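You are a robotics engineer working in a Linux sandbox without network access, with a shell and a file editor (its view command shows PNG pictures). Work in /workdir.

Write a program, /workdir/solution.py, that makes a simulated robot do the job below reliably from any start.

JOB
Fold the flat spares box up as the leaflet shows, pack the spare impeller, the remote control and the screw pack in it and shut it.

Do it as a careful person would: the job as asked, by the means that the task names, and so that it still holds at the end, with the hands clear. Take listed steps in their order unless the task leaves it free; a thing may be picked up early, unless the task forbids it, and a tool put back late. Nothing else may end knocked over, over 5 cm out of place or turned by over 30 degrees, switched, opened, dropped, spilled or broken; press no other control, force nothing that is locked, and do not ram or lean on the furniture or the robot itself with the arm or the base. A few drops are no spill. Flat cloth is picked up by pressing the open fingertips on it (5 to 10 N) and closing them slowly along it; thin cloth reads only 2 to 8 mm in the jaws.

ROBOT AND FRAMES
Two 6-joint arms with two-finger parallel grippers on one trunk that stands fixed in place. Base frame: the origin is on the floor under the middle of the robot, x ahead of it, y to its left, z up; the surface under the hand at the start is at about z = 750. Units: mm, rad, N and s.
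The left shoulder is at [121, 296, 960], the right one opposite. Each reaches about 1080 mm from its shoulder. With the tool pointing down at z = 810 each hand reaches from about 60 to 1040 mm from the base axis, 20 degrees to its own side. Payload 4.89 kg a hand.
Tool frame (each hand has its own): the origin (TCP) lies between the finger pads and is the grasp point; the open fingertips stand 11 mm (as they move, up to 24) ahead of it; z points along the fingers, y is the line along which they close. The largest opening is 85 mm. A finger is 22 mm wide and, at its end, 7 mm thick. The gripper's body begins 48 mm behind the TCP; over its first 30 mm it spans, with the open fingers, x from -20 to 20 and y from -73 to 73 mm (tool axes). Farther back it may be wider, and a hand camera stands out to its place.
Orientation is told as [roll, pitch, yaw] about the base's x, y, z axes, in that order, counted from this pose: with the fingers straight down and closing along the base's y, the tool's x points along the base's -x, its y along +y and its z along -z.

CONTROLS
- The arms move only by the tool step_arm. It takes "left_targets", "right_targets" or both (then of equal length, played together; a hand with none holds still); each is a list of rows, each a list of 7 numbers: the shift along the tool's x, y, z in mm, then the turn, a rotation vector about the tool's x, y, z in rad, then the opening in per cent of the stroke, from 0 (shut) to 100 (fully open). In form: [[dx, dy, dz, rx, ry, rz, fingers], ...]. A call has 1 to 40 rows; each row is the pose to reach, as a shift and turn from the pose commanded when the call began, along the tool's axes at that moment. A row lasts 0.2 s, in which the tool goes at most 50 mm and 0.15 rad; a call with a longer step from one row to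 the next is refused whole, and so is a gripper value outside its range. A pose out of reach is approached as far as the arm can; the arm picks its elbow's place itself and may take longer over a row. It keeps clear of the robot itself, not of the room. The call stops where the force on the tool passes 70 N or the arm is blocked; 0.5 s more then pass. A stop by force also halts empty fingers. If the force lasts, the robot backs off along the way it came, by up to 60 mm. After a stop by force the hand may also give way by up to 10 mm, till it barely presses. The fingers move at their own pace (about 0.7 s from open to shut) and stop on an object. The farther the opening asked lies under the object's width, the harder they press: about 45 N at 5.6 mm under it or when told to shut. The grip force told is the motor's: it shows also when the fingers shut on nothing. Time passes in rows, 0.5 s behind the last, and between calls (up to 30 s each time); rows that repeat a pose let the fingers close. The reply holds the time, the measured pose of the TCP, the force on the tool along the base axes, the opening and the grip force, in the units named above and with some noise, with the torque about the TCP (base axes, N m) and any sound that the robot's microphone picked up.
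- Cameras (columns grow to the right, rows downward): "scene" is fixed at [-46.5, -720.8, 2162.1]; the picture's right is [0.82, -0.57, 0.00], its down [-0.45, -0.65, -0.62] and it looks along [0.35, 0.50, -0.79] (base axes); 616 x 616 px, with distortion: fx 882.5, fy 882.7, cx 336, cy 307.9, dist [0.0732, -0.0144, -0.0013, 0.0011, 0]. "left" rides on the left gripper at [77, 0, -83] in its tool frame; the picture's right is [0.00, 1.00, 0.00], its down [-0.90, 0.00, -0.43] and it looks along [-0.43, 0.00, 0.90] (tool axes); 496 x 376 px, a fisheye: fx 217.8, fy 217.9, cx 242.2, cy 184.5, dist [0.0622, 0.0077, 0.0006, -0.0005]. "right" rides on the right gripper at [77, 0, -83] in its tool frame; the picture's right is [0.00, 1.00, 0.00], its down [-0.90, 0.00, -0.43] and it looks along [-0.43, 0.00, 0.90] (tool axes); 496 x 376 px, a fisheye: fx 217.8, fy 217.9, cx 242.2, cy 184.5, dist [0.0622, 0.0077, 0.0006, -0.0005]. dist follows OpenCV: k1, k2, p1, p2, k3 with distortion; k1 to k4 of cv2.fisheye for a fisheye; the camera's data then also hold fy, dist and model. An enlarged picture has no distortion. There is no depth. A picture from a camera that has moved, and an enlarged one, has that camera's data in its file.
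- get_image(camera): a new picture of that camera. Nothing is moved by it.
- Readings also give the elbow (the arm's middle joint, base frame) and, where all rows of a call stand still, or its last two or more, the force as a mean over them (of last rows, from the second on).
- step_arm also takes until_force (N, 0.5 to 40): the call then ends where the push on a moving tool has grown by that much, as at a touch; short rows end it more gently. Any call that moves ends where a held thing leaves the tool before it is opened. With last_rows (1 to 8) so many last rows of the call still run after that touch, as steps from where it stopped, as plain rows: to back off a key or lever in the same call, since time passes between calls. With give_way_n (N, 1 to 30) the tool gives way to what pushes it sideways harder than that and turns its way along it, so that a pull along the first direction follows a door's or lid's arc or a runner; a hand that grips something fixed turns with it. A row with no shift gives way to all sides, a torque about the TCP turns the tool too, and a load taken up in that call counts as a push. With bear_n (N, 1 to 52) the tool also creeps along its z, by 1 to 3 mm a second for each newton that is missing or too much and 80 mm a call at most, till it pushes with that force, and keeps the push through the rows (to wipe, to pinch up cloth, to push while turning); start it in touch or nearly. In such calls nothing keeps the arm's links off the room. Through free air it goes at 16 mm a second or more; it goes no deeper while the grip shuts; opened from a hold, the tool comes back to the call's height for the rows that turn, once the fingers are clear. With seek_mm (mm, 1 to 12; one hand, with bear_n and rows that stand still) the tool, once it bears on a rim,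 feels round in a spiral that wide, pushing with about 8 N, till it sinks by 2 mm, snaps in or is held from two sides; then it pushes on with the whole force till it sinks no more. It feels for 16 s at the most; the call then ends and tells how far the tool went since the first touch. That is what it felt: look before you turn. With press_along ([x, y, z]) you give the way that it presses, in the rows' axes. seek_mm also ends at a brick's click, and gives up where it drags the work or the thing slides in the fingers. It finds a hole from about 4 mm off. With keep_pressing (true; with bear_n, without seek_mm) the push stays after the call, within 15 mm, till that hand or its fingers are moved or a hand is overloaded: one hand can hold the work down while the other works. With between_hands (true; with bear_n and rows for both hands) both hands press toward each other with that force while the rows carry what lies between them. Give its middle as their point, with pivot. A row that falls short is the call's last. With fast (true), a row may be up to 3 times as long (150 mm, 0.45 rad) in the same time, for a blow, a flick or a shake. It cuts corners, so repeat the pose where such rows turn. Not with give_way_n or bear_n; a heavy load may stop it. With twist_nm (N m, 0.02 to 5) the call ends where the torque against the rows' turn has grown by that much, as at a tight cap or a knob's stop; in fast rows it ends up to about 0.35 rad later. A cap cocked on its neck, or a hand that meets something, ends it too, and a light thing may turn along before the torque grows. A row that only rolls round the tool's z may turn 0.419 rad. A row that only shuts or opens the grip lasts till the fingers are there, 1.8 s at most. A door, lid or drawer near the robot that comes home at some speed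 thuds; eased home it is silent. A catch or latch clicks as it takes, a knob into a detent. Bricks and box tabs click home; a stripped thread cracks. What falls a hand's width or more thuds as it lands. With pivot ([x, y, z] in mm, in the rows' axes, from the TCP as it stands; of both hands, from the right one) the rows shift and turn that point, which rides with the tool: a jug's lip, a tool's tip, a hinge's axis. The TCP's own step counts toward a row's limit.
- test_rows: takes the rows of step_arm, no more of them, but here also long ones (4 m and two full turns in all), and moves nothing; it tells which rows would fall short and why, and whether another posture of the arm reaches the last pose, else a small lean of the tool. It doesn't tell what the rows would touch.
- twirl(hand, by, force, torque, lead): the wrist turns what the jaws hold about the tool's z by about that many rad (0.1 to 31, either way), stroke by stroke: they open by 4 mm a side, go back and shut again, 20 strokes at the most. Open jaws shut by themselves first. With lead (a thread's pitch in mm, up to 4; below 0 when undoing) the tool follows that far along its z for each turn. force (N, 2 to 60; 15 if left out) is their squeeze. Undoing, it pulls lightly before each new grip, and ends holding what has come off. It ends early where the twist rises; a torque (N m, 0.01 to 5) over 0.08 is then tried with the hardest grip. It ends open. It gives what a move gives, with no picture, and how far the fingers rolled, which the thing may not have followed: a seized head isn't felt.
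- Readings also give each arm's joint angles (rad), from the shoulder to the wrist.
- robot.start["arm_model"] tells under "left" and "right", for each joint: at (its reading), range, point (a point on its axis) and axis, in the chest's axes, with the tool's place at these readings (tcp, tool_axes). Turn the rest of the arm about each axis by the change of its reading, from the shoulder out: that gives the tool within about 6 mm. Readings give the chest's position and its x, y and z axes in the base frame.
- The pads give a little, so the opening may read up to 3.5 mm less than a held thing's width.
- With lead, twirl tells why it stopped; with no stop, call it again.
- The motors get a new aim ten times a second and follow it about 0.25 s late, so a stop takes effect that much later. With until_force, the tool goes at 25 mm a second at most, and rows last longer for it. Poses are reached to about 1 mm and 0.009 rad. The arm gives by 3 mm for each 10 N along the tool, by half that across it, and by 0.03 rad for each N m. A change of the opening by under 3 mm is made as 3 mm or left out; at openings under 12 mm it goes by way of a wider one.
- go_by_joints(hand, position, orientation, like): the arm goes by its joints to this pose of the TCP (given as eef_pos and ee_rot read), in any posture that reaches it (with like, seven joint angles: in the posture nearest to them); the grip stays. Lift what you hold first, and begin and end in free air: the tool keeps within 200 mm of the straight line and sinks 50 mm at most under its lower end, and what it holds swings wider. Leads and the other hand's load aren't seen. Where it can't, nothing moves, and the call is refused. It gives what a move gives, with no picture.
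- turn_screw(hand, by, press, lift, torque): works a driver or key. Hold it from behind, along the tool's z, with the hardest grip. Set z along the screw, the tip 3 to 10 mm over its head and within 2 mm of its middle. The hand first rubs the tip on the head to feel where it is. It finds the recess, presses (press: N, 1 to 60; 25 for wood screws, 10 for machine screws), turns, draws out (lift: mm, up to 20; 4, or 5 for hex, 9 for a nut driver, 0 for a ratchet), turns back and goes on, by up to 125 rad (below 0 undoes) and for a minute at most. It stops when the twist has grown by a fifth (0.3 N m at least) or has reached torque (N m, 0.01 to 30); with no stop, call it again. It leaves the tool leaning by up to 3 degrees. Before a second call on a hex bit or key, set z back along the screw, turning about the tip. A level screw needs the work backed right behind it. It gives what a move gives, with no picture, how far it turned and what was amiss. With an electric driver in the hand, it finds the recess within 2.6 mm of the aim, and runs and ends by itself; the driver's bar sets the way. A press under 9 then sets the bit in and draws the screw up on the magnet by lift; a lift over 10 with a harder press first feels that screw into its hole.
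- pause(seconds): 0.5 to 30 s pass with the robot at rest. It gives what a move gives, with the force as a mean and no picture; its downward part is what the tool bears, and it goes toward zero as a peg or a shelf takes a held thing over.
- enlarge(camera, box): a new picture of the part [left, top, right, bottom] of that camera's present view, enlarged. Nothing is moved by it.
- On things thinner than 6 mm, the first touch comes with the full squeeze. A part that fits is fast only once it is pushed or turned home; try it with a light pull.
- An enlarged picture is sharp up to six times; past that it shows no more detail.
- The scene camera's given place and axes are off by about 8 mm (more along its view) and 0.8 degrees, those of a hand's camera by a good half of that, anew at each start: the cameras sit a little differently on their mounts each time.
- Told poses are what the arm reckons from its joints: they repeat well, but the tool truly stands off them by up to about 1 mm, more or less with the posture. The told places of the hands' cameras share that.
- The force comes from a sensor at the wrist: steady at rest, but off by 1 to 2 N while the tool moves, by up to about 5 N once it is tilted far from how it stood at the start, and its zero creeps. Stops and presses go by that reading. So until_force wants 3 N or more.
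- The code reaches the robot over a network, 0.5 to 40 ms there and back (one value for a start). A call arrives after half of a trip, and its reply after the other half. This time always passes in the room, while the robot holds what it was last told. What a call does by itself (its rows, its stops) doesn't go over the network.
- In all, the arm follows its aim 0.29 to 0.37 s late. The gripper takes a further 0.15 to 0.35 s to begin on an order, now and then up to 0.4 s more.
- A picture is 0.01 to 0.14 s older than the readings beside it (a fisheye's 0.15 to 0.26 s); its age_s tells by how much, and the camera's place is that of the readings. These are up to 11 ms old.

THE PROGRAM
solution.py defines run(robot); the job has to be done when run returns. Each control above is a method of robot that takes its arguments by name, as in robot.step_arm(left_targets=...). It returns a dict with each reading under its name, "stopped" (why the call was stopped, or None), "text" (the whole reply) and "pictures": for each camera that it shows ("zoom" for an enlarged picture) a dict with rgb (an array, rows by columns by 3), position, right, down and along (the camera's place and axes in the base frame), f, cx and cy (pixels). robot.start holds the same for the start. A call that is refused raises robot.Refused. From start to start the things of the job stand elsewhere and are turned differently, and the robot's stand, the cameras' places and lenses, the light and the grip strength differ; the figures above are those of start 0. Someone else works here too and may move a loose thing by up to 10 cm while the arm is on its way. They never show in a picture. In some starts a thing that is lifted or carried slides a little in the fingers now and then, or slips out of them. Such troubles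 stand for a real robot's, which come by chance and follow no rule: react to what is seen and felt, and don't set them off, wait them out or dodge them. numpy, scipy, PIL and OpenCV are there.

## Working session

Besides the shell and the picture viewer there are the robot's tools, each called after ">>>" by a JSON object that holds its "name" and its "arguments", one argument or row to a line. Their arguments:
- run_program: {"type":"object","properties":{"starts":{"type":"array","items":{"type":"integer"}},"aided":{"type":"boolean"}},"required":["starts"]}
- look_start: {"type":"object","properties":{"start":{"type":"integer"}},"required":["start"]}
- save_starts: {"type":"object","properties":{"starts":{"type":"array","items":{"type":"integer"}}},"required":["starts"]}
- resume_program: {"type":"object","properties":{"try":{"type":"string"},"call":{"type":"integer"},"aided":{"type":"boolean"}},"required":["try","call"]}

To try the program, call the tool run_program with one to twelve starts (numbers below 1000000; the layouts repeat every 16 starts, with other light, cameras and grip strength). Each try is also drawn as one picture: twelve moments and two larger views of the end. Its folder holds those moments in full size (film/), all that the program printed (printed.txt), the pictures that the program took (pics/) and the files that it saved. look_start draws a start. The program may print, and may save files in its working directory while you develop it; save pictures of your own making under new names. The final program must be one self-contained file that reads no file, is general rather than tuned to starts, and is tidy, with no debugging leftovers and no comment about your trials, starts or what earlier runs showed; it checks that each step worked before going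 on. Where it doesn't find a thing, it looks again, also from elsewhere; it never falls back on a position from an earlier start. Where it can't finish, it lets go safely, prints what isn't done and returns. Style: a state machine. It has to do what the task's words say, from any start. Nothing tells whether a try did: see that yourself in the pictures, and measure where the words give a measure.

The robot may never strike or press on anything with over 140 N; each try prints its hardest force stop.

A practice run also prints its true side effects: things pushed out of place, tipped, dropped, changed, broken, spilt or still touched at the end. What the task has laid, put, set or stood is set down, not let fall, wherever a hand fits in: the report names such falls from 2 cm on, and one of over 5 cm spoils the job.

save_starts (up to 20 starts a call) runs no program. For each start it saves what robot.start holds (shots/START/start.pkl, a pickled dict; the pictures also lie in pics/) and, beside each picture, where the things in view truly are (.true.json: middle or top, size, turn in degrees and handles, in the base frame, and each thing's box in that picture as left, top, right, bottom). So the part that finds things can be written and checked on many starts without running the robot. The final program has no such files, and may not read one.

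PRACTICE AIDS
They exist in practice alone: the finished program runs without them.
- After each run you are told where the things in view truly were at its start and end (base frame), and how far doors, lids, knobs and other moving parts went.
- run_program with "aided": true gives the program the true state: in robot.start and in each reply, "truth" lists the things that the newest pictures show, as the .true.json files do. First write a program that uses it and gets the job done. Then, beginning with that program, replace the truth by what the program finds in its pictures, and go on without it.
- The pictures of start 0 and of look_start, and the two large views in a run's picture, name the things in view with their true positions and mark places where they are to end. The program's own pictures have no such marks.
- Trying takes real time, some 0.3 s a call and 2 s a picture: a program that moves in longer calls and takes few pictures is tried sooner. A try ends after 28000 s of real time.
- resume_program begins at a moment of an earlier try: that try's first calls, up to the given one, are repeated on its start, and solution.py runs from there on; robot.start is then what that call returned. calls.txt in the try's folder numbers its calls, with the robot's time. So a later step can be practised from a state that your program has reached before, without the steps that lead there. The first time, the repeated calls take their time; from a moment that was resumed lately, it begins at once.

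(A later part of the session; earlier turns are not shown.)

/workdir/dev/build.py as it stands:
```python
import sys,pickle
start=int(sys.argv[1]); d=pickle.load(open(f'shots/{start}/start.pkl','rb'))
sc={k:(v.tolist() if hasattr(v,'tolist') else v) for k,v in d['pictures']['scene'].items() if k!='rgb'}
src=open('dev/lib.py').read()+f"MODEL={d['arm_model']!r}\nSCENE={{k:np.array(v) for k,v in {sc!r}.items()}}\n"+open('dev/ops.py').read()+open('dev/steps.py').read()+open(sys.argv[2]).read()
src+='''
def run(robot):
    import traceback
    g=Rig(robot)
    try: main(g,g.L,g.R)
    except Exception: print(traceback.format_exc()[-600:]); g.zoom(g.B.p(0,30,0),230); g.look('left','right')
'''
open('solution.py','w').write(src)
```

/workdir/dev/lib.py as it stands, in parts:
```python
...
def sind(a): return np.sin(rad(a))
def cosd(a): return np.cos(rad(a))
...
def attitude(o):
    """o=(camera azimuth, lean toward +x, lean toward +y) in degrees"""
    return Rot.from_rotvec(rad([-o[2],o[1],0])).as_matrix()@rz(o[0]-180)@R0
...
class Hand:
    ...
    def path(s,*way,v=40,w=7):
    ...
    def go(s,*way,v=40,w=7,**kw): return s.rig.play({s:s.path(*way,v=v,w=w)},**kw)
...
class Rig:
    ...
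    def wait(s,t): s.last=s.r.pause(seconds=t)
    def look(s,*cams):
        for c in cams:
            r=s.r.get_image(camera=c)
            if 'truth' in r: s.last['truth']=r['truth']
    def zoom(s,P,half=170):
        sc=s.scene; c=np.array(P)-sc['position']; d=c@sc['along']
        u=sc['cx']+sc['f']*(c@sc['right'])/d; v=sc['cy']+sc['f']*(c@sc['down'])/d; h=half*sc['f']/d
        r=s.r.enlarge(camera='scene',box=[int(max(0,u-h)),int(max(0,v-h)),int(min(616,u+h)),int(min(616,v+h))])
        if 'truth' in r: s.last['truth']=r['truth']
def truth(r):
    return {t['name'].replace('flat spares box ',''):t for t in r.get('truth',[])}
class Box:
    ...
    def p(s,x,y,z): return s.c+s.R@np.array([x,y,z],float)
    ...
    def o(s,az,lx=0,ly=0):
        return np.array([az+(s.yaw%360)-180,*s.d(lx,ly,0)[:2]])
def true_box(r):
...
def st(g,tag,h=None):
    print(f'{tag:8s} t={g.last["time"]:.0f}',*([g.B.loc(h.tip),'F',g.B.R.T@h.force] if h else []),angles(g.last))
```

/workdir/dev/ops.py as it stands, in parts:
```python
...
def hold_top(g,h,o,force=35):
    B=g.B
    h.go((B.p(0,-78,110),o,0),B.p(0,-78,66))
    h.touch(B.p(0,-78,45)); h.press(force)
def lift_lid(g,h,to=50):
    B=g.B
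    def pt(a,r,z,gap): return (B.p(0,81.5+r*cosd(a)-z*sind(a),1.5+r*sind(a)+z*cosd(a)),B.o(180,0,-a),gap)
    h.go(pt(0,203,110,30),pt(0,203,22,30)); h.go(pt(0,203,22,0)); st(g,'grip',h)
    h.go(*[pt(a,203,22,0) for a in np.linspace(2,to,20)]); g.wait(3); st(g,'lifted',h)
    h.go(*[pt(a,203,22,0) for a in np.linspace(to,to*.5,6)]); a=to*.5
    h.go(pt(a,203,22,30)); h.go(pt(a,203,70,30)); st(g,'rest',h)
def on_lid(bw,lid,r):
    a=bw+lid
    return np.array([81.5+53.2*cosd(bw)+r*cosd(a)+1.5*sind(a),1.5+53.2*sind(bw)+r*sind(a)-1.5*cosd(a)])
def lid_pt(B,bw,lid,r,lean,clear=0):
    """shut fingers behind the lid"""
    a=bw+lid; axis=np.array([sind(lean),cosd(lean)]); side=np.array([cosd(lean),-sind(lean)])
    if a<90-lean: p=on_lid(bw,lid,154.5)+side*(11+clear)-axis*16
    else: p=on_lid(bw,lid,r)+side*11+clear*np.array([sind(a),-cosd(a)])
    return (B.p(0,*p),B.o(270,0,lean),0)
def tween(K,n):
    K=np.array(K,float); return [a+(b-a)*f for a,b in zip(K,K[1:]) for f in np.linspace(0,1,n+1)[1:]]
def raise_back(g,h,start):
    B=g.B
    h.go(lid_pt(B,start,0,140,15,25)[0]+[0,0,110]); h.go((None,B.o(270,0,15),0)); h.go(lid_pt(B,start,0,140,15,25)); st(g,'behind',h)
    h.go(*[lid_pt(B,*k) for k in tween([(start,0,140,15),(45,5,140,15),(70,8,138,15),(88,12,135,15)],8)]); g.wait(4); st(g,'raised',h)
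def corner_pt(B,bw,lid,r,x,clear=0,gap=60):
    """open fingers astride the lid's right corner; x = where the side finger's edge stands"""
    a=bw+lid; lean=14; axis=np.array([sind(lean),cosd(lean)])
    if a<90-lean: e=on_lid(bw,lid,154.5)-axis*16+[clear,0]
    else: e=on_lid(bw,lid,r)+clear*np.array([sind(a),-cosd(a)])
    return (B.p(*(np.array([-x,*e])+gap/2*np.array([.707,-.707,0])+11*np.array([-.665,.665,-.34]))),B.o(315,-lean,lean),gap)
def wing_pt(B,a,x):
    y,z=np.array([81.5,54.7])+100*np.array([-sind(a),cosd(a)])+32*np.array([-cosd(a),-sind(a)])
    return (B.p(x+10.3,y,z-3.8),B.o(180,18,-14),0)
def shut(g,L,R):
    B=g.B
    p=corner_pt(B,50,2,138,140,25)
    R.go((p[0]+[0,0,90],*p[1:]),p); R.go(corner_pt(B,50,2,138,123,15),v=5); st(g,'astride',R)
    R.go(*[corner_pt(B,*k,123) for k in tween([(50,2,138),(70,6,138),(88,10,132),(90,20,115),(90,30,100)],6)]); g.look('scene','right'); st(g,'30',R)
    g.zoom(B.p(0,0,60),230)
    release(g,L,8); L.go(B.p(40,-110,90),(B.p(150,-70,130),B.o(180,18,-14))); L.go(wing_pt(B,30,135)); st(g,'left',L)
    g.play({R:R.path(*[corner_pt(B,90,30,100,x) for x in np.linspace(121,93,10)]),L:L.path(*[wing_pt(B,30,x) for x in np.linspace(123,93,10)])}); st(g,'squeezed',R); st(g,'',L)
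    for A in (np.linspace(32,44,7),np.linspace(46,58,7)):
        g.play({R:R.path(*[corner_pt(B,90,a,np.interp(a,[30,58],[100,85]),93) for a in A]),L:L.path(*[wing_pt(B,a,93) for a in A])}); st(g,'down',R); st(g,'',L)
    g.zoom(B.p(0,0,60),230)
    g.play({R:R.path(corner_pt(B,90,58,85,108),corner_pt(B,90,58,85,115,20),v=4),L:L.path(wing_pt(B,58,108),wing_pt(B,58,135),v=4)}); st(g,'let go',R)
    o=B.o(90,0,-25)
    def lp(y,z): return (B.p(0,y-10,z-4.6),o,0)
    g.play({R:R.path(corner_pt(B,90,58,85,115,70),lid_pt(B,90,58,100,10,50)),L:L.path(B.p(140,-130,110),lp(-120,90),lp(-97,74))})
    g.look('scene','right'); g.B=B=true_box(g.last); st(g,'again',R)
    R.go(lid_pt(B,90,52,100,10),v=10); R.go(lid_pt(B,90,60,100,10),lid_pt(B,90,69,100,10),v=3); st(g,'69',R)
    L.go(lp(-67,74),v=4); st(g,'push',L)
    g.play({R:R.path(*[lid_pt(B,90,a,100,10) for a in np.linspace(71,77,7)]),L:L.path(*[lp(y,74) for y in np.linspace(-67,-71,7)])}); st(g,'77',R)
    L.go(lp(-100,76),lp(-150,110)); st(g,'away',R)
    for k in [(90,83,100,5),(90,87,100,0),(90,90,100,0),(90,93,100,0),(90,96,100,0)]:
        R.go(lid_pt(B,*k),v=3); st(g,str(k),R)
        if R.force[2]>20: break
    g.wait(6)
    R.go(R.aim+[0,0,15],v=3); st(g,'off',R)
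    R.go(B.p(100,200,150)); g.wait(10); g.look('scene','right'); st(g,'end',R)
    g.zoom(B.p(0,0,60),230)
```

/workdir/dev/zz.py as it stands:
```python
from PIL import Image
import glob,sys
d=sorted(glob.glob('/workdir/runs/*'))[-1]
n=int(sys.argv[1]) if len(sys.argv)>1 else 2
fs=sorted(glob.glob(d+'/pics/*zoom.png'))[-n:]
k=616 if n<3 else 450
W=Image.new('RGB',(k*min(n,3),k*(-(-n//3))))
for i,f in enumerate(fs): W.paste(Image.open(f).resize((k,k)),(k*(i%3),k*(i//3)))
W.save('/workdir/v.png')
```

>>> {"name": "resume_program", "arguments": {
  "try": "032_start3",
  "call": 146,
  "aided": true
}}

```text
start 3: the program ran to its end; ended at 499 s after 98 calls; force stops 0; side effects: none; picture: runs/036_start3/film.png
truly, at the start (base frame, mm): flat spares box middle [619.0, 110.0, 751.0], turned 156.0 degrees; spare impeller middle [980.0, 269.0, 760.0], turned -56.0 degrees; flat spares box inside top [618.0, 108.0, 753.0], turned 156.0 degrees; remote control middle [641.0, 405.0, 758.0], turned -117.0 degrees; screw pack middle [742.0, 425.0, 760.0], turned 108.0 degrees; flat spares box right front ear middle [545.0, 260.0, 751.0], turned to -0.0 degrees (shut 90.0, open 0.0); flat spares box lid middle [533.0, -83.0, 751.0], turned to 0.0 degrees (shut 90.0, open 0.0); flat spares box back wall middle [575.0, 11.0, 751.0], turned to -0.0 degrees (shut 90.0, open 0.0); flat spares box left lid wing middle [639.0, -134.0, 751.0], turned to 0.0 degrees (shut 90.0, open 0.0); flat spares box right lid wing middle [425.0, -39.0, 751.0], turned to 0.0 degrees (shut 90.0, open 0.0); flat spares box left back ear middle [692.0, -40.0, 751.0], turned to 0.0 degrees (shut 90.0, open 0.0); flat spares box lid flap middle [493.0, -173.0,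 751.0], turned to 0.0 degrees (shut 90.0, open 0.0); flat spares box right back ear middle [458.0, 64.0, 751.0], turned to 0.0 degrees (shut 90.0, open 0.0); flat spares box inner wall middle [687.0, 263.0, 751.0], turned to -0.0 degrees (shut 90.0, open 0.0); flat spares box wall top middle [675.0, 236.0, 751.0], turned to -0.0 degrees (shut 90.0, open 0.0); flat spares box front wall middle [663.0, 209.0, 751.0], turned to -0.0 degrees (shut 90.0, open 0.0)
truly, at the end (base frame, mm): flat spares box middle [622.0, -117.0, 751.0], turned -179.0 degrees; spare impeller middle [980.0, 269.0, 760.0], turned -56.0 degrees; flat spares box inside top [622.0, -119.0, 753.0], turned -179.0 degrees; remote control middle [641.0, 405.0, 758.0], turned -117.0 degrees; screw pack middle [742.0, 425.0, 760.0], turned 108.0 degrees; flat spares box right lid wing middle [517.0, -299.0, 832.0], turned to 50.2 degrees (shut 90.0, open 0.0); flat spares box wall top middle [621.0, -39.0, 805.0], turned to 80.3 degrees (shut 90.0, open 0.0); flat spares box lid flap middle [628.0, -343.0, 885.0], turned to 98.2 degrees (shut 90.0, open 0.0); flat spares box front wall middle [620.0, -36.0, 778.0], turned to 89.5 degrees (shut 90.0, open 0.0); flat spares box inner wall middle [621.0, -43.0, 780.0], turned to 98.8 degrees (shut 90.0, open 0.0); flat spares box lid middle [627.0, -305.0, 819.0], turned to 28.9 degrees (shut 90.0, open 0.0); flat spares box right front ear middle [548.0, -41.0, 779.0], turned to 89.6 degrees (shut 90.0, open 0.0); flat spares box right back ear middle [552.0, -200.0, 779.0], turned to 84.7 degrees (shut 90.0, open 0.0); flat spares box back wall middle [625.0, -225.0, 758.0], turned to 15.1 degrees (shut 90.0, open 0.0); flat spares box right side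 middle [520.0, -120.0, 778.0], turned to 88.8 degrees (shut 90.0, open 0.0); flat spares box left side middle [724.0, -115.0, 778.0], turned to 88.8 degrees (shut 90.0, open 0.0)
truly, parts that move: flat spares box right front ear turns from 90 (shut) to 0 (open) degrees: -0 at the start, -0 to 90.6 on the way, 89.6 at the end; flat spares box lid turns from 90 (shut) to 0 (open) degrees: 0 at the start, -1.1 to 61.8 on the way, 28.9 at the end; flat spares box back wall turns from 90 (shut) to 0 (open) degrees: -0 at the start, -0.1 to 46.8 on the way, 15.1 at the end; flat spares box left lid wing turns from 90 (shut) to 0 (open) degrees: 0 at the start, 0 to 92.5 on the way, 50.2 at the end; flat spares box right lid wing turns from 90 (shut) to 0 (open) degrees: 0 at the start, 0 to 92.5 on the way, 50.2 at the end; flat spares box left back ear turns from 90 (shut) to 0 (open) degrees: 0 at the start, -12.5 to 147.3 on the way, 86.6 at the end; flat spares box lid flap turns from 90 (shut) to 0 (open) degrees: 0 at the start, 0 to 98.2 on the way, 98.2 at the end; flat spares box right back ear turns from 90 (shut) to 0 (open) degrees: 0 at the start, -12.6 to 144.2 on the way, 84.7 at the end
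```

```bash
cd /workdir; d=$(ls -d runs/* | tail -1); cat $d/log.txt | sed 's/ lfe=9.//; s/ rfe=9.//; s/ iw=99//; s/ wt=80//; s/ .be=..//g; s/ fw=90//'; python3 dev/zz.py 4
```

```text
z0 0.9 du -0.2 t=329 [-119.8  244.8    3.8] F [-17.9  -1.    0. ] llw=2 ls=89 lf=98 rs=89 box(620,-117,1;181,t0)
crack    t=333 [-113.3  244.9   26.1] F [-13.   -0.3   2.1] llw=32 ls=89 lf=98 rs=89 box(620,-117,1;181,t0)
set      t=335 [-127.   244.7    3.6] F [-0.6 -0.3  0.5] llw=13 ls=89 lf=98 rs=89 box(620,-117,1;181,t0)
45       t=339 [-109.   245.4   24.8] F [-5.8 -0.7 -1.4] llw=43 ls=89 lf=98 rs=89 box(620,-117,1;181,t0)
over     t=346 [-76.2 245.1  39.3] F [-4.2 -0.2  2.1] llw=92 ls=89 lf=98 rs=89 box(620,-117,1;181,t0)
rest     t=349 [-123.   244.9  112.1] F [-1.3 -0.7 -0.2] llw=50 ls=89 lf=98 rs=89 box(620,-117,1;181,t0)
z0 1.1 du -0.7 t=368 [120.5 245.3   2.2] F [17.4  3.1  5.3] llw=50 ls=89 lf=98 rs=89 box(620,-117,1;181,t0)
crack    t=371 [113.9 245.8  22.9] F [14.8  3.   2.2] llw=50 ls=89 lf=98 rlw=27 rs=89 box(621,-117,1;182,t0)
set      t=373 [126.9 245.2   4.2] F [ 0.3  0.6 -0.8] llw=50 ls=89 lf=98 rlw=11 rs=89 box(621,-117,1;182,t0)
45       t=377 [109.7 245.6  23.9] F [ 7.1  3.2 -0.3] llw=50 ls=89 lf=98 rlw=40 rs=89 box(621,-117,1;182,t0)
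over     t=384 [ 75.5 245.4  38.5] F [3.4 1.8 1.4] llw=50 ls=89 lf=98 rlw=92 rs=89 box(621,-117,1;182,t0)
rest     t=387 [122.9 245.2 113.4] F [ 0.9 -0.  -0.3] llw=50 ls=89 lf=98 rlw=50 rs=89 box(621,-117,1;182,t0)
grip     t=401 [  0.7 287.2  23.6] F [0.5 3.8 0. ] llw=50 ls=89 lf=91 rlw=50 rs=89 box(622,-118,1;181,t0)
lifted   t=409 [  0.7 196.6 171.6] F [-3.5  2.6  2.5] bw=39 llw=50 ls=89 lid=15 lf=87 rlw=50 rs=89 box(622,-118,0;181,t0)
rest     t=414 [  1.5 237.2 150.4] F [-1.2 -0.1  0.3] llw=50 ls=89 lid=-1 lf=90 rlw=50 rs=89 box(622,-117,1;181,t0)
behind   t=420 [  1.5 316.4  18.1] F [ 0.2 -0.  -0.3] llw=50 ls=89 lid=-1 lf=90 rlw=50 rs=89 box(622,-118,1;181,t0)
raised   t=430 [  1.3  73.7 185. ] F [ 0.5  0.9 -0.3] bw=47 llw=50 ls=89 lid=62 lf=91 rlw=50 rs=89 box(622,-117,1;181,t0)
open     t=433 [  1.4 251.6 204.6] F [-0.3  0.2 -0.8] llw=50 ls=89 lid=29 lf=98 rlw=50 rs=89 box(622,-117,1;181,t0)
astride  t=437 [-107.7  210.8  143. ] F [-1.6 -1.   0.1] llw=50 ls=89 lid=29 lf=98 rs=89 box(622,-117,1;181,t0)
30       t=442 [-107.7   19.6  138.1] F [-1.3 -0.4 -0.2] bw=15 llw=50 ls=89 lid=29 rs=89 box(622,-117,1;181,t0)
left     t=448 [145.9   4.7 111.7] F [ 1.1 -0.5 -0.8] bw=15 llw=50 ls=89 lid=29 rlw=50 rs=89 box(622,-117,0;181,t0)
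squeezed t=452 [-78.7  19.2 137.7] F [-1.6 -0.6 -0.2] bw=15 llw=50 ls=89 lid=29 rlw=50 rs=89 box(622,-117,0;181,t0)
         t=452 [104.1   4.5 111.9] F [ 1.5  0.2 -0.3] bw=15 llw=50 ls=89 lid=29 rlw=50 rs=89 box(622,-117,0;181,t0)
down     t=454 [-78.2   5.  118.3] F [-1.2 -0.7  0.5] bw=15 llw=50 ls=89 lid=29 rlw=50 rs=89 box(622,-117,0;181,t0)
         t=454 [103.8 -10.4  90.9] F [ 1.2  0.2 -0.6] bw=15 llw=50 ls=89 lid=29 rlw=50 rs=89 box(622,-117,0;181,t0)
down     t=456 [-78.   -2.6  97.3] F [-1.7 -0.8  0.7] bw=15 llw=50 ls=89 lid=29 rlw=50 rs=89 box(622,-117,0;181,t0)
         t=456 [103.4 -19.7  66.8] F [ 1.   0.6 -1. ] bw=15 llw=50 ls=89 lid=29 rlw=50 rs=89 box(622,-117,0;181,t0)
let go   t=459 [-100.5    7.9  113.7] F [-1.9 -0.8  0.2] bw=15 llw=50 ls=89 rlw=50 rs=89 box(622,-117,0;181,t0)
again    t=463 [  1.7  36.  149. ] F [-0.4  0.1 -0.4] bw=15 ls=89 lid=29 lf=98 rs=89 box(622,-117,0;181,t0)
69       t=467 [ 1.  -0.2 89.3] F [-0.2  0.1  0.1] bw=15 ls=89 lid=29 rlw=50 rs=89 box(622,-117,0;181,t0)
push     t=469 [  0.9 -77.2  60. ] F [ 1.8  0.9 -1.4] bw=15 ls=89 lid=29 rlw=50 rs=89 box(622,-117,0;181,t0)
77       t=471 [ 1.1 -4.1 76.5] F [-0.2  0.8 -0.5] bw=15 ls=89 lid=29 rlw=50 rs=89 box(622,-117,0;181,t0)
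away     t=473 [ 0.9 -4.4 76.6] F [ 0.2  0.1 -0.2] bw=15 ls=89 lid=29 rlw=50 rs=89 box(622,-117,0;181,t0)
(90, 83, 100, 5) t=474 [ 1.1 -6.2 66.7] F [-0.1 -0.6 -0.3] bw=15 ls=89 lid=29 rlw=50 rs=89 box(622,-117,0;181,t0)
(90, 87, 100, 0) t=475 [ 1.2 -6.9 61.1] F [ 0.1 -0.4  0.1] bw=15 ls=89 lid=29 rlw=50 rs=89 box(622,-117,0;181,t0)
(90, 90, 100, 0) t=476 [ 1.  -7.  55.8] F [-0.7 -0.2 -0.1] bw=15 ls=89 lid=29 rlw=50 rs=89 box(622,-117,0;181,t0)
(90, 93, 100, 0) t=477 [ 1.  -6.8 50.7] F [-0.3  0.1 -0.4] bw=15 ls=89 lid=29 rlw=50 rs=89 box(622,-117,0;181,t0)
(90, 96, 100, 0) t=478 [ 1.  -7.3 45.6] F [ 0.2 -0.4  0.3] bw=15 ls=89 lid=29 rlw=50 rs=89 box(622,-117,0;181,t0)
off      t=486 [ 1.  -7.  60.4] F [ 0.4  0.4 -0.8] bw=15 ls=89 lid=29 rlw=50 rs=89 box(622,-117,0;181,t0)
end      t=499 [100.9 200.2 149.7] F [-0.4 -0.3  0.2] bw=15 ls=89 lid=29 lf=98 rlw=50 rs=89 box(622,-117,0;181,t0)
```

View /workdir/v.png

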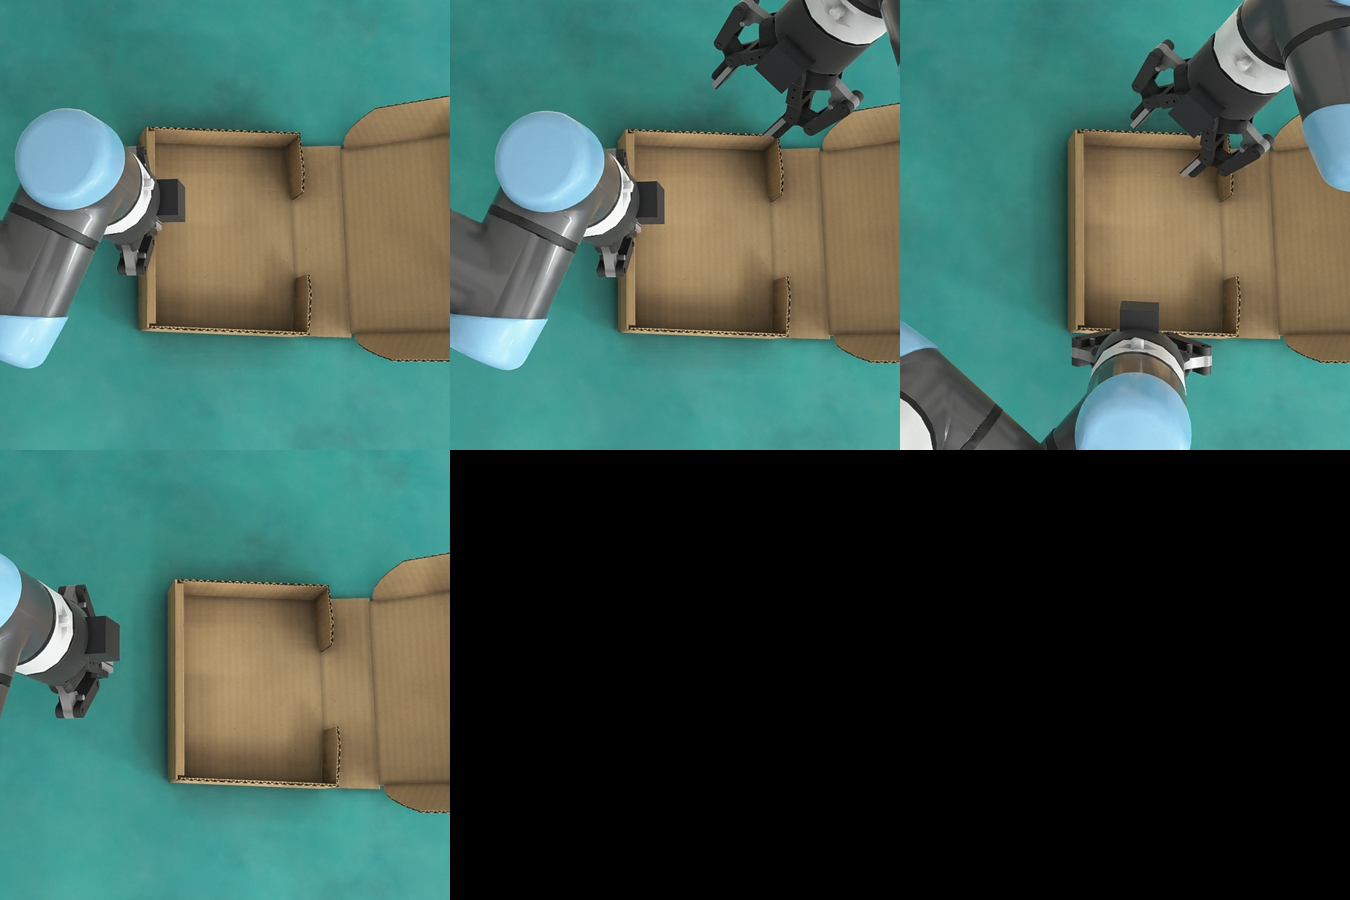

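```bash
cd /workdir; grep -E ' (41[3-9]|42[0-9])\.' runs/036_start3/calls.txt | tr '\n' ';'
cat > dev/m8.py <<'E'
def main(g,L,R):
    g.look('scene','left','right'); g.B=B=true_box(g.last); st(g,'behind',R)
    for k in tween([(12,0,140,15),(45,5,140,15),(70,8,138,15),(88,12,135,15)],4):
        R.go(lid_pt(B,*k),v=6); g.look('scene'); st(g,str(k[:2]),R)
        if abs(k[0]-57)<2: g.zoom(B.p(0,90,50),130); g.look('left')
    g.zoom(B.p(0,90,50),130); g.look('left')
E
python3 dev/build.py 3 dev/m8.py
```

```text
201 413.8 s step_arm;202 415.2 s step_arm;203 418.8 s step_arm;204 420.0 s step_arm;205 425.5 s step_arm;
```

>>> {"name": "resume_program", "arguments": {
  "try": "036_start3",
  "call": 204,
  "aided": true
}}

```text
start 3: the program ran to its end; ended at 440 s after 31 calls; force stops 0; side effects: kit box front is still touched; kit box roll is still touched; picture: runs/037_start3/film.png
truly, at the start (base frame, mm): flat spares box middle [619.0, 110.0, 751.0], turned 156.0 degrees; spare impeller middle [980.0, 269.0, 760.0], turned -56.0 degrees; flat spares box inside top [618.0, 108.0, 753.0], turned 156.0 degrees; remote control middle [641.0, 405.0, 758.0], turned -117.0 degrees; screw pack middle [742.0, 425.0, 760.0], turned 108.0 degrees; flat spares box right front ear middle [545.0, 260.0, 751.0], turned to -0.0 degrees (shut 90.0, open 0.0); flat spares box lid middle [533.0, -83.0, 751.0], turned to 0.0 degrees (shut 90.0, open 0.0); flat spares box back wall middle [575.0, 11.0, 751.0], turned to -0.0 degrees (shut 90.0, open 0.0); flat spares box left lid wing middle [639.0, -134.0, 751.0], turned to 0.0 degrees (shut 90.0, open 0.0); flat spares box right lid wing middle [425.0, -39.0, 751.0], turned to 0.0 degrees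 (shut 90.0, open 0.0); flat spares box left back ear middle [692.0, -40.0, 751.0], turned to 0.0 degrees (shut 90.0, open 0.0); flat spares box lid flap middle [493.0, -173.0, 751.0], turned to 0.0 degrees (shut 90.0, open 0.0); flat spares box right back ear middle [458.0, 64.0, 751.0], turned to 0.0 degrees (shut 90.0, open 0.0); flat spares box inner wall middle [687.0, 263.0, 751.0], turned to -0.0 degrees (shut 90.0, open 0.0); flat spares box wall top middle [675.0, 236.0, 751.0], turned to -0.0 degrees (shut 90.0, open 0.0); flat spares box front wall middle [663.0, 209.0, 751.0], turned to -0.0 degrees (shut 90.0, open 0.0)
truly, at the end (base frame, mm): flat spares box middle [622.0, -118.0, 752.0], turned -179.0 degrees; spare impeller middle [980.0, 269.0, 760.0], turned -56.0 degrees; flat spares box inside top [622.0, -119.0, 753.0], turned -179.0 degrees; remote control middle [641.0, 405.0, 758.0], turned -117.0 degrees; screw pack middle [742.0, 425.0, 760.0], turned 108.0 degrees; flat spares box wall top middle [620.0, -40.0, 805.0], turned to 80.3 degrees (shut 90.0, open 0.0); flat spares box inner wall middle [621.0, -43.0, 779.0], turned to 98.8 degrees (shut 90.0, open 0.0); flat spares box front wall middle [620.0, -36.0, 778.0], turned to 90.5 degrees (shut 90.0, open 0.0); flat spares box right side middle [520.0, -120.0, 778.0], turned to 88.8 degrees (shut 90.0, open 0.0); flat spares box left side middle [724.0, -115.0, 778.0], turned to 88.8 degrees (shut 90.0, open 0.0); flat spares box left back ear middle [697.0, -196.0, 779.0], turned to 86.6 degrees (shut 90.0, open 0.0); flat spares box right back ear middle [552.0, -200.0, 779.0], turned to 84.7 degrees (shut 90.0, open 0.0); flat spares box back wall middle [625.0, -225.0, 758.0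], turned to 13.3 degrees (shut 90.0, open 0.0); flat spares box lid middle [628.0, -325.0, 781.0], turned to -0.6 degrees (shut 90.0, open 0.0); flat spares box right lid wing middle [518.0, -328.0, 797.0], turned to 50.2 degrees (shut 90.0, open 0.0); flat spares box left lid wing middle [738.0, -322.0, 797.0], turned to 50.2 degrees (shut 90.0, open 0.0)
truly, parts that move: flat spares box right front ear turns from 90 (shut) to 0 (open) degrees: -0 at the start, -0 to -0 on the way, -0 at the end; flat spares box lid turns from 90 (shut) to 0 (open) degrees: 0 at the start, -1.1 to 15 on the way, -0.6 at the end; flat spares box back wall turns from 90 (shut) to 0 (open) degrees: -0 at the start, -0 to 38.8 on the way, 13.3 at the end; flat spares box left lid wing turns from 90 (shut) to 0 (open) degrees: 0 at the start, 0 to 92.5 on the way, 50.2 at the end; flat spares box right lid wing turns from 90 (shut) to 0 (open) degrees: 0 at the start, 0 to 92.5 on the way, 50.2 at the end; flat spares box left back ear turns from 90 (shut) to 0 (open) degrees: 0 at the start, 0 to 86.6 on the way, 86.6 at the end; flat spares box lid flap turns from 90 (shut) to 0 (open) degrees: 0 at the start, 0 to 124 on the way, 97.9 at the end; flat spares box right back ear turns from 90 (shut) to 0 (open) degrees: 0 at the start, 0 to 84.8 on the way, 84.7 at the end
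```

```bash
cd /workdir; d=$(ls -d runs/* | tail -1); cat $d/log.txt | sed 's/ lfe=9.//; s/ rfe=9.//; s/ iw=99//; s/ wt=80//;  s/ fw=90//'; python3 dev/zz.py 2
```

```text
behind   t=420 [  2.  316.3  17.9] F [ 0.2 -0.  -0.3] lbe=87 llw=50 ls=89 lid=-1 lf=90 rbe=85 rlw=50 rs=89 box(622,-118,1;181,t0)
[20.2  1.2] t=423 [ -0.8 283.   57.8] F [ 0.7  1.7 -0.8] lbe=87 llw=50 ls=89 lf=124 rbe=85 rlw=50 rs=89 box(622,-117,0;181,t0)
[28.5  2.5] t=425 [  0.  268.4  86.9] F [-0.1  0.3 -0.7] lbe=87 llw=50 ls=89 lid=1 lf=112 rbe=85 rlw=50 rs=89 box(622,-117,1;181,t0)
[36.8  3.8] t=426 [ -0.2 249.8 113.9] F [ 0.5  0.1 -1.2] lbe=87 llw=50 ls=89 lid=-1 lf=98 rbe=85 rlw=50 rs=89 box(622,-117,1;181,t0)
[45.  5.] t=428 [  0.1 226.6 138. ] F [-0.8  0.4 -0.7] lbe=87 llw=50 ls=89 lid=-1 lf=98 rbe=85 rlw=50 rs=89 box(622,-118,1;181,t0)
[51.2  5.8] t=430 [ -0.  206.7 153.1] F [ 0.1  0.3 -0.8] lbe=87 llw=50 ls=89 lid=-1 lf=98 rbe=85 rlw=50 rs=89 box(622,-118,1;181,t0)
[57.5  6.5] t=432 [ -0.1 185.2 166. ] F [ 0.5  0.2 -1. ] lbe=87 llw=50 ls=89 lid=-1 lf=98 rbe=85 rlw=50 rs=89 box(622,-118,1;181,t0)
[63.8  7.2] t=433 [  0.3 163.8 176. ] F [-0.4  0.3 -0.5] lbe=87 llw=50 ls=89 lid=-1 lf=98 rbe=85 rlw=50 rs=89 box(622,-118,1;181,t0)
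[70.  8.] t=435 [  0.4 141.1 182.6] F [-0.2 -0.1 -0.5] bw=13 lbe=87 ls=89 lid=-1 lf=98 rbe=85 rlw=50 rs=89 box(622,-118,1;181,t0)
[74.5  9. ] t=436 [  0.1 123.5 185.6] F [ 0.4  0.5 -1.3] bw=13 lbe=87 llw=50 ls=89 lid=-1 lf=98 rbe=85 rs=89 box(622,-118,1;181,t0)
[79. 10.] t=437 [  0.2 106.5 186.9] F [ 0.1  0.3 -0.9] bw=13 lbe=87 llw=50 ls=89 lid=-1 lf=98 rbe=85 rs=89 box(622,-118,1;181,t0)
[83.5 11. ] t=439 [ -0.1  89.  186.7] F [-0.6  0.4 -1.2] bw=13 lbe=87 llw=50 ls=89 lid=-1 rbe=85 rlw=50 rs=89 box(622,-118,1;181,t0)
[88. 12.] t=440 [  0.6  72.  184.5] F [ 0.1  0.4 -0.8] bw=13 lbe=87 llw=50 ls=89 lid=-1 rbe=85 rlw=50 rs=89 box(622,-118,1;181,t0)
```

```bash
cd /workdir; grep -E ' (39[6-9]|40[0-9])\.' runs/036_start3/calls.txt | tr '\n' ';'
python3 - <<'E'
s=open('dev/ops.py').read()
s=s.replace("p=on_lid(bw,lid,154.5)+side*(11+clear)-axis*16","p=on_lid(bw,lid,154.5)+side*(11+clear)-axis*np.interp(a,[30,70],[28,19])")
old=s[s.index("def raise_back"):s.index("def corner_pt")]
s=s.replace(old,'''def raise_back(g,h,start):
    B=g.B; p=lid_pt(B,start,0,0,40,30)
    h.go((p[0]+[0,0,110],*p[1:]),p); h.go(lid_pt(B,start,0,0,40,4),v=8); st(g,'behind',h)
    h.go(*[lid_pt(B,*k) for k in tween([(start,0,0,40),(30,1,135,40),(50,4,135,30),(70,8,135,15),(88,12,135,15)],6)]); g.wait(4); g.look('scene'); st(g,'raised',h)
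''')
s=s.replace("def lift_lid(g,h,to=50)","def lift_lid(g,h,to=58)")
open('dev/ops.py','w').write(s)
E
cat > dev/m9.py <<'E'
def main(g,L,R):
    g.look('scene','left','right'); g.B=B=true_box(g.last)
    lift_lid(g,R)
    raise_back(g,R,14)
    R.go(*[lid_pt(B,*k) for k in tween([(88,12,135,15),(70,8,138,15),(45,3,140,15)],4)],lid_pt(B,45,0,140,15,15),lid_pt(B,45,0,140,15,15)[0]+[0,0,80]); g.look('scene','right'); st(g,'open',R)
    g.zoom(B.p(0,60,60),230)
    shut(g,L,R)
E
sed -i 's/release(g,L,8); L.go/L.go(L.aim+[0,0,25]); L.sync(); L.go/' dev/ops.py
python3 dev/build.py 3 dev/m9.py; cat > dev/m0.py <<'E'
E
python3 - <<'E'
s=open('/workdir/dev/m9.py').read().replace("    lift_lid","    if 'DRY' in globals(): R.go(B.p(0,300,130)); hold_top(g,L,g.B.o(90,0,-20))\n    lift_lid")
open('/workdir/dev/m9.py','w').write(s)
E
python3 dev/build.py 3 dev/m9.py;python3 dev/dry.py 3 r
```

```text
195 399.7 s step_arm;196 401.1 s step_arm;197 405.8 s step_arm;198 409.3 s pause;   near 21 w2-w3 [('right', array([ 620., -270.,  948.]))]
   near 21 w2-w3 [('right', array([ 620., -357.,  890.]))]
time 104.60000000000001
```

```bash
cd /workdir; sed -n 188,196p runs/036_start3/calls.txt | tr '\n' ';'
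```

```text
188 388.0 s step_arm;189 389.2 s step_arm;190 392.8 s step_arm;191 394.8 s step_arm;192 395.8 s step_arm;193 395.8 s get_image;194 395.9 s get_image;195 399.7 s step_arm;196 401.1 s step_arm;
```

>>> {"name": "resume_program", "arguments": {
  "try": "036_start3",
  "call": 194,
  "aided": true
}}

```text
start 3: the program ran to its end; ended at 465 s after 40 calls; force stops 0; side effects: kit box lid is still touched; kit box flap is still touched; picture: runs/038_start3/film.png
truly, at the start (base frame, mm): flat spares box middle [619.0, 110.0, 751.0], turned 156.0 degrees; spare impeller middle [980.0, 269.0, 760.0], turned -56.0 degrees; flat spares box inside top [618.0, 108.0, 753.0], turned 156.0 degrees; remote control middle [641.0, 405.0, 758.0], turned -117.0 degrees; screw pack middle [742.0, 425.0, 760.0], turned 108.0 degrees; flat spares box right front ear middle [545.0, 260.0, 751.0], turned to -0.0 degrees (shut 90.0, open 0.0); flat spares box lid middle [533.0, -83.0, 751.0], turned to 0.0 degrees (shut 90.0, open 0.0); flat spares box back wall middle [575.0, 11.0, 751.0], turned to -0.0 degrees (shut 90.0, open 0.0); flat spares box left lid wing middle [639.0, -134.0, 751.0], turned to 0.0 degrees (shut 90.0, open 0.0); flat spares box right lid wing middle [425.0, -39.0, 751.0], turned to 0.0 degrees (shut 90.0, open 0.0); flat spares box left back ear middle [692.0, -40.0, 751.0], turned to 0.0 degrees (shut 90.0, open 0.0); flat spares box lid flap middle [493.0, -173.0, 751.0], turned to 0.0 degrees (shut 90.0, open 0.0); flat spares box right back ear middle [458.0, 64.0, 751.0], turned to 0.0 degrees (shut 90.0, open 0.0); flat spares box inner wall middle [687.0, 263.0, 751.0], turned to -0.0 degrees (shut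 90.0, open 0.0); flat spares box wall top middle [675.0, 236.0, 751.0], turned to -0.0 degrees (shut 90.0, open 0.0); flat spares box front wall middle [663.0, 209.0, 751.0], turned to -0.0 degrees (shut 90.0, open 0.0)
truly, at the end (base frame, mm): flat spares box middle [562.0, -41.0, 751.0], turned 88.0 degrees; spare impeller middle [980.0, 269.0, 760.0], turned -56.0 degrees; flat spares box inside top [560.0, -41.0, 753.0], turned 88.0 degrees; remote control middle [641.0, 405.0, 758.0], turned -117.0 degrees; screw pack middle [742.0, 425.0, 760.0], turned 108.0 degrees; flat spares box lid flap middle [583.0, -41.0, 848.0], turned to 97.8 degrees (shut 90.0, open 0.0); flat spares box wall top middle [641.0, -44.0, 805.0], turned to 80.3 degrees (shut 90.0, open 0.0); flat spares box right front ear middle [643.0, 29.0, 779.0], turned to 89.6 degrees (shut 90.0, open 0.0); flat spares box inner wall middle [637.0, -43.0, 780.0], turned to 98.8 degrees (shut 90.0, open 0.0); flat spares box front wall middle [644.0, -44.0, 778.0], turned to 89.5 degrees (shut 90.0, open 0.0); flat spares box left lid wing middle [515.0, -152.0, 819.0], turned to 39.5 degrees (shut 90.0, open 0.0); flat spares box right side middle [566.0, 61.0, 778.0], turned to 88.8 degrees (shut 90.0, open 0.0); flat spares box lid middle [509.0, -39.0, 829.0], turned to 103.5 degrees (shut 90.0, open 0.0); flat spares box left side middle [558.0, -143.0, 778.0], turned to 88.8 degrees (shut 90.0, open 0.0); flat spares box right lid wing middle [523.0, 74.0, 819.0], turned to 39.6 degrees (shut 90.0, open 0.0); flat spares box left back ear middle [479.0, -110.0, 779.0], turned to 86.0 degrees (shut 90.0, open 0.0)
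truly, parts that move: flat spares box right front ear turns from 90 (shut) to 0 (open) degrees: -0 at the start, -0 to 90.6 on the way, 89.6 at the end; flat spares box lid turns from 90 (shut) to 0 (open) degrees: 0 at the start, 0 to 116.7 on the way, 103.5 at the end; flat spares box back wall turns from 90 (shut) to 0 (open) degrees: -0 at the start, -0 to 87.3 on the way, 38.5 at the end; flat spares box left lid wing turns from 90 (shut) to 0 (open) degrees: 0 at the start, 0 to 92.5 on the way, 39.5 at the end; flat spares box right lid wing turns from 90 (shut) to 0 (open) degrees: 0 at the start, 0 to 92.5 on the way, 39.6 at the end; flat spares box left back ear turns from 90 (shut) to 0 (open) degrees: 0 at the start, 0 to 86.6 on the way, 86 at the end; flat spares box lid flap turns from 90 (shut) to 0 (open) degrees: 0 at the start, 0 to 100.6 on the way, 97.8 at the end; flat spares box right back ear turns from 90 (shut) to 0 (open) degrees: 0 at the start, 0 to 89.4 on the way, 85.7 at the end
```

```bash
cd /workdir; d=$(ls -d runs/* | tail -1); cat $d/log.txt | sed 's/ lfe=9.//; s/ rfe=9.//; s/ iw=99//; s/ wt=80//; s/ .be=..//g; s/ fw=90//'; python3 dev/zz.py 4
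```

```text
grip     t=401 [ -0.1 287.   23.9] F [-0.4  4.9 -0.2] llw=50 ls=89 lf=91 rlw=50 rs=89 box(622,-118,1;181,t0)
   near 22 w2-w3 [('right', array([ 626., -268.,  948.]))]
lifted   t=409 [ -0.2 170.9 186.8] F [-5.2  2.4  2.5] bw=46 llw=50 ls=89 lid=16 lf=87 rlw=50 rs=89 box(622,-118,1;181,t0)
   near 21 w2-w3 [('right', array([ 628., -354.,  890.]))]
rest     t=414 [  0.6 225.  161.3] F [-1.3 -0.3  1.1] llw=50 ls=89 lid=2 lf=89 rlw=50 rs=89 box(622,-118,1;181,t0)
behind   t=420 [  0.4 276.6  20. ] F [-0.3  0.7 -1.7] bw=16 llw=50 ls=89 lid=2 lf=89 rlw=50 rs=89 box(622,-118,0;181,t0)
raised   t=430 [  0.7  72.6 185.5] F [ 0.1  1.3 -0.7] bw=87 llw=50 ls=89 lid=13 lf=89 rlw=50 rs=89 box(622,-118,1;181,t0)
open     t=433 [  0.1 248.7 197.5] F [-0.2  0.3 -1.1] llw=50 ls=89 lid=3 lf=89 rlw=50 rs=89 box(622,-118,1;181,t0)
astride  t=437 [-109.2  209.3  144.4] F [-2.3 -0.3  0.4] bw=38 llw=50 ls=89 lid=4 lf=101 rs=89 box(622,-118,0;181,t0)
30       t=442 [-108.3   17.4  140.7] F [-1.2 -2.   3.2] llw=50 ls=89 lid=114 lf=98 rlw=50 rs=89 box(622,-118,0;181,t0)
left     t=448 [145.9   4.  120.8] F [ 0.8 -0.1 -0.5] llw=50 ls=89 lid=117 lf=98 rlw=50 rs=89 box(623,-117,7;181,t5)
squeezed t=452 [-78.4  18.3 138.7] F [-1.8 -0.7  0.2] llw=50 ls=89 lid=92 lf=98 rlw=50 rs=89 box(623,-117,1;181,t0)
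         t=452 [102.7   3.7 121.2] F [ 1. -0. -1.] llw=50 ls=89 lid=92 lf=98 rlw=50 rs=89 box(623,-117,1;181,t0)
down     t=454 [-78.    3.9 118.5] F [-1.6 -0.3  0.6] llw=50 ls=89 lid=96 lf=98 rlw=50 rs=89 box(623,-117,1;181,t0)
         t=454 [103.4 -11.2 100.9] F [ 1.2  0.1 -0.8] llw=50 ls=89 lid=96 lf=98 rlw=50 rs=89 box(623,-117,1;181,t0)
down     t=456 [-78.3  -4.1  98.3] F [-2.5 -0.5  3.4] llw=37 ls=89 lid=104 lf=98 rlw=37 rs=89 box(623,-118,0;181,t0)
         t=456 [103.  -20.   76.7] F [ 1.1  0.4 -0.7] llw=37 ls=89 lid=104 lf=98 rlw=37 rs=89 box(623,-118,0;181,t0)
let go   t=459 [-100.4    6.5  114.5] F [-2.  -0.6  0.3] llw=40 ls=89 lid=95 lf=98 rlw=40 rs=89 box(623,-117,0;181,t0)
again    t=463 [-65.7 -10.7 150. ] F [-1.5  0.2  0.9] llw=40 ls=89 lid=101 lf=98 rlw=42 rs=89 box(580,-100,16;119,t9)
   ! stopped in row 9 (right hand): the held thing left the tool; the commanded pose is now the measured one
 R.go(lid_pt(B,90,52,100,10),v=10); R.go(lid_pt(B,90,60,100,10),lid_pt(B,90,69,100,10),v=3); st(g,'69',R)
    ~~~~^^^^^^^^^^^^^^^^^^^^^^^^^^^^^
  File "solution.py", line 89, in go
    def go(s,*way,v=40,w=7,**kw): return s.rig.play({s:s.path(*way,v=v,w=w)},**kw)
                                         ~~~~~~~~~~^^^^^^^^^^^^^^^^^^^^^^^^^^^^^^^
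  File "solution.py", line 123, in play
    if s.last['stopped'] and 'as was asked' not in s.last['stopped']: raise RuntimeError('stop')
                                                                      ^^^^^^^^^^^^^^^^^^^^^^^^^^
RuntimeError: stop
```

View /workdir/v.png

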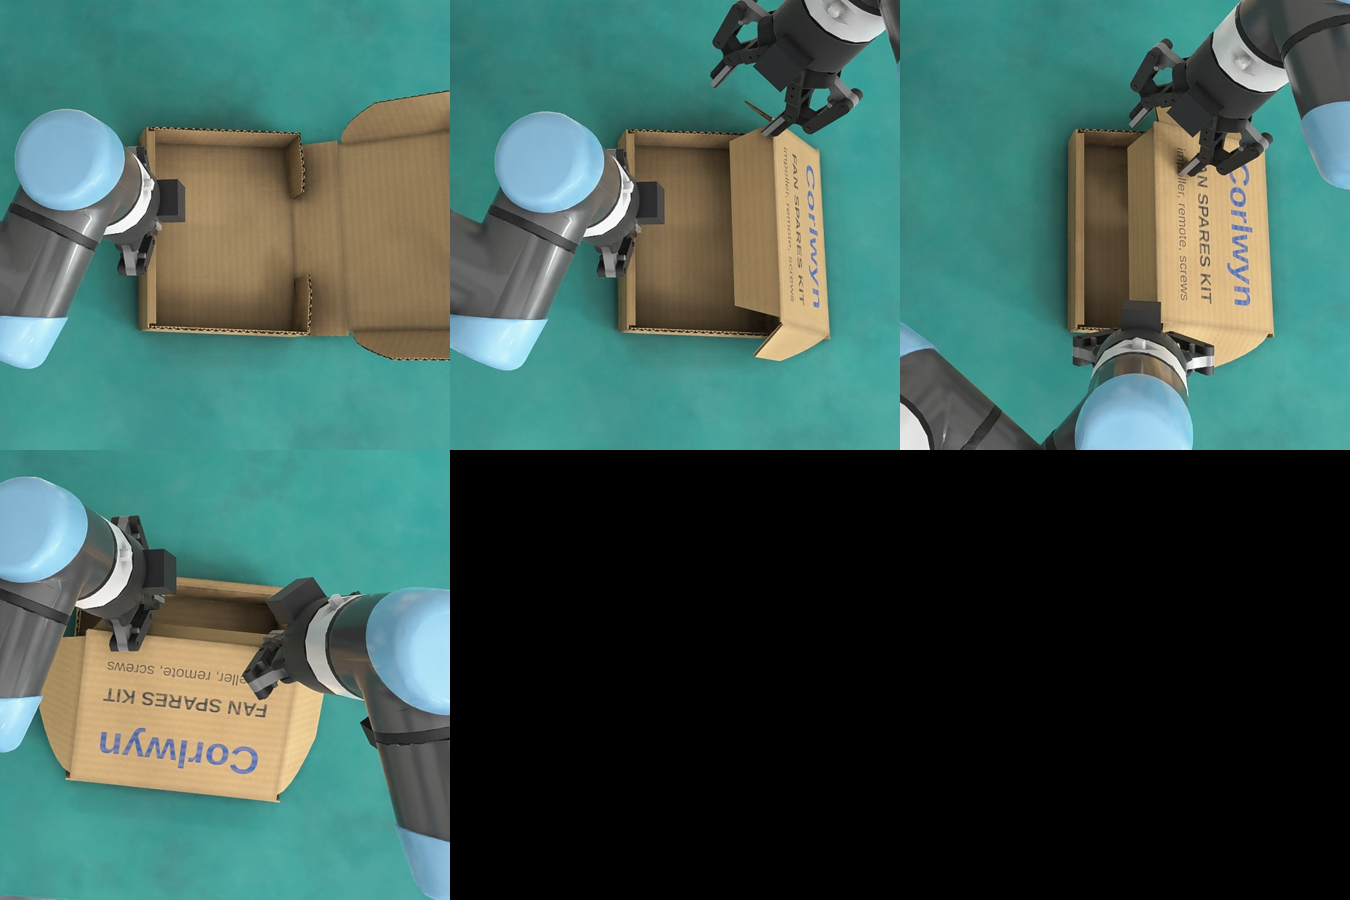

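```bash
cd /workdir; grep -E ' (43[0-7])\.' runs/038_start3/calls.txt | tr '\n' ';'
python3 - <<'E'
s=open('dev/ops.py').read()
old=s[s.index("def corner_pt"):s.index("def wing_pt")]
s=s.replace(old,'''def corner_pt(B,bw,lid,r,x,clear=0,gap=66):
    """open fingers astride the lid's left corner; x = where the side finger's edge stands"""
    a=bw+lid; lean=np.interp(a,[35,65],[34,22]); o=B.o(300,-.5*lean,.866*lean); cam,y,z=(B.R.T@attitude(o)).T; y=y*np.sign(y[0])
    axis=-z[1:]/np.linalg.norm(z[1:])
    if cosd(a)>axis[0]: e=on_lid(bw,lid,154.5)-axis*np.interp(a,[30,70],[26,20])+[clear,0]
    else: e=on_lid(bw,lid,r)+clear*np.array([sind(a),-cosd(a)])
    return (B.p(*(np.array([-x+gap*y[0],*e])-gap/2*y+11*cam)),o,gap)
''')
old=s[s.index("    p=corner_pt(B,50,2"):s.index("    g.zoom(B.p(0,0,60),230)\n    L.go(L.aim")]
s=s.replace(old,'''    p=corner_pt(B,30,0,138,145,30)
    R.go((p[0]+[0,0,130],*p[1:]),p); R.go(corner_pt(B,30,0,138,131,5),v=8); st(g,'astride',R)
    R.go(*[corner_pt(B,*k,131) for k in tween([(30,0,135),(50,2,135),(70,6,134),(88,10,132)],6)]); g.look('scene'); st(g,'up',R)
    R.go(*[corner_pt(B,*k,131) for k in tween([(88,10,132),(90,20,118),(90,30,104)],6)]); g.look('scene','right'); st(g,'30',R)
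''')
s=s.replace("corner_pt(B,90,30,100,x) for x in np.linspace(121,93,10)","corner_pt(B,90,30,104,x) for x in np.linspace(128,93,12)").replace("np.linspace(123,93,10)","np.linspace(128,93,12)")
s=s.replace("np.interp(a,[30,58],[100,85])","np.interp(a,[30,58],[104,94])").replace("corner_pt(B,90,58,85,","corner_pt(B,90,58,94,")
s=s.replace("R.path(corner_pt(B,90,58,94,115,70),lid_pt(B,90,58,100,10,50))","R.path(corner_pt(B,90,58,94,115,20)[0]+[0,0,80],lid_pt(B,90,58,100,10,70))")
s=s.replace("""st(g,'30',R)
""","""st(g,'30',R)
    assert truth(g.last).get('lid',{'now':0})['now']<50
""")
s=s.replace("st(g,'let go',R)\n","g.look('scene'); st(g,'let go',R)\n    assert truth(g.last).get('left lid wing',{'now':80})['now']>70\n")
open('dev/ops.py','w').write(s)
E
cat > dev/m9.py <<'E'
def main(g,L,R):
    g.look('scene','left','right'); g.B=B=true_box(g.last)
    if 'DRY' in globals(): R.go(B.p(0,300,130)); hold_top(g,L,g.B.o(90,0,-20))
    shut(g,L,R)
E
python3 dev/build.py 3 dev/m9.py;python3 dev/dry.py 3 r
```

```text
210 432.9 s step_arm;211 432.9 s get_image;212 433.0 s get_image;213 433.0 s enlarge;214 435.6 s step_arm;215 437.1 s step_arm;time 78.1
```

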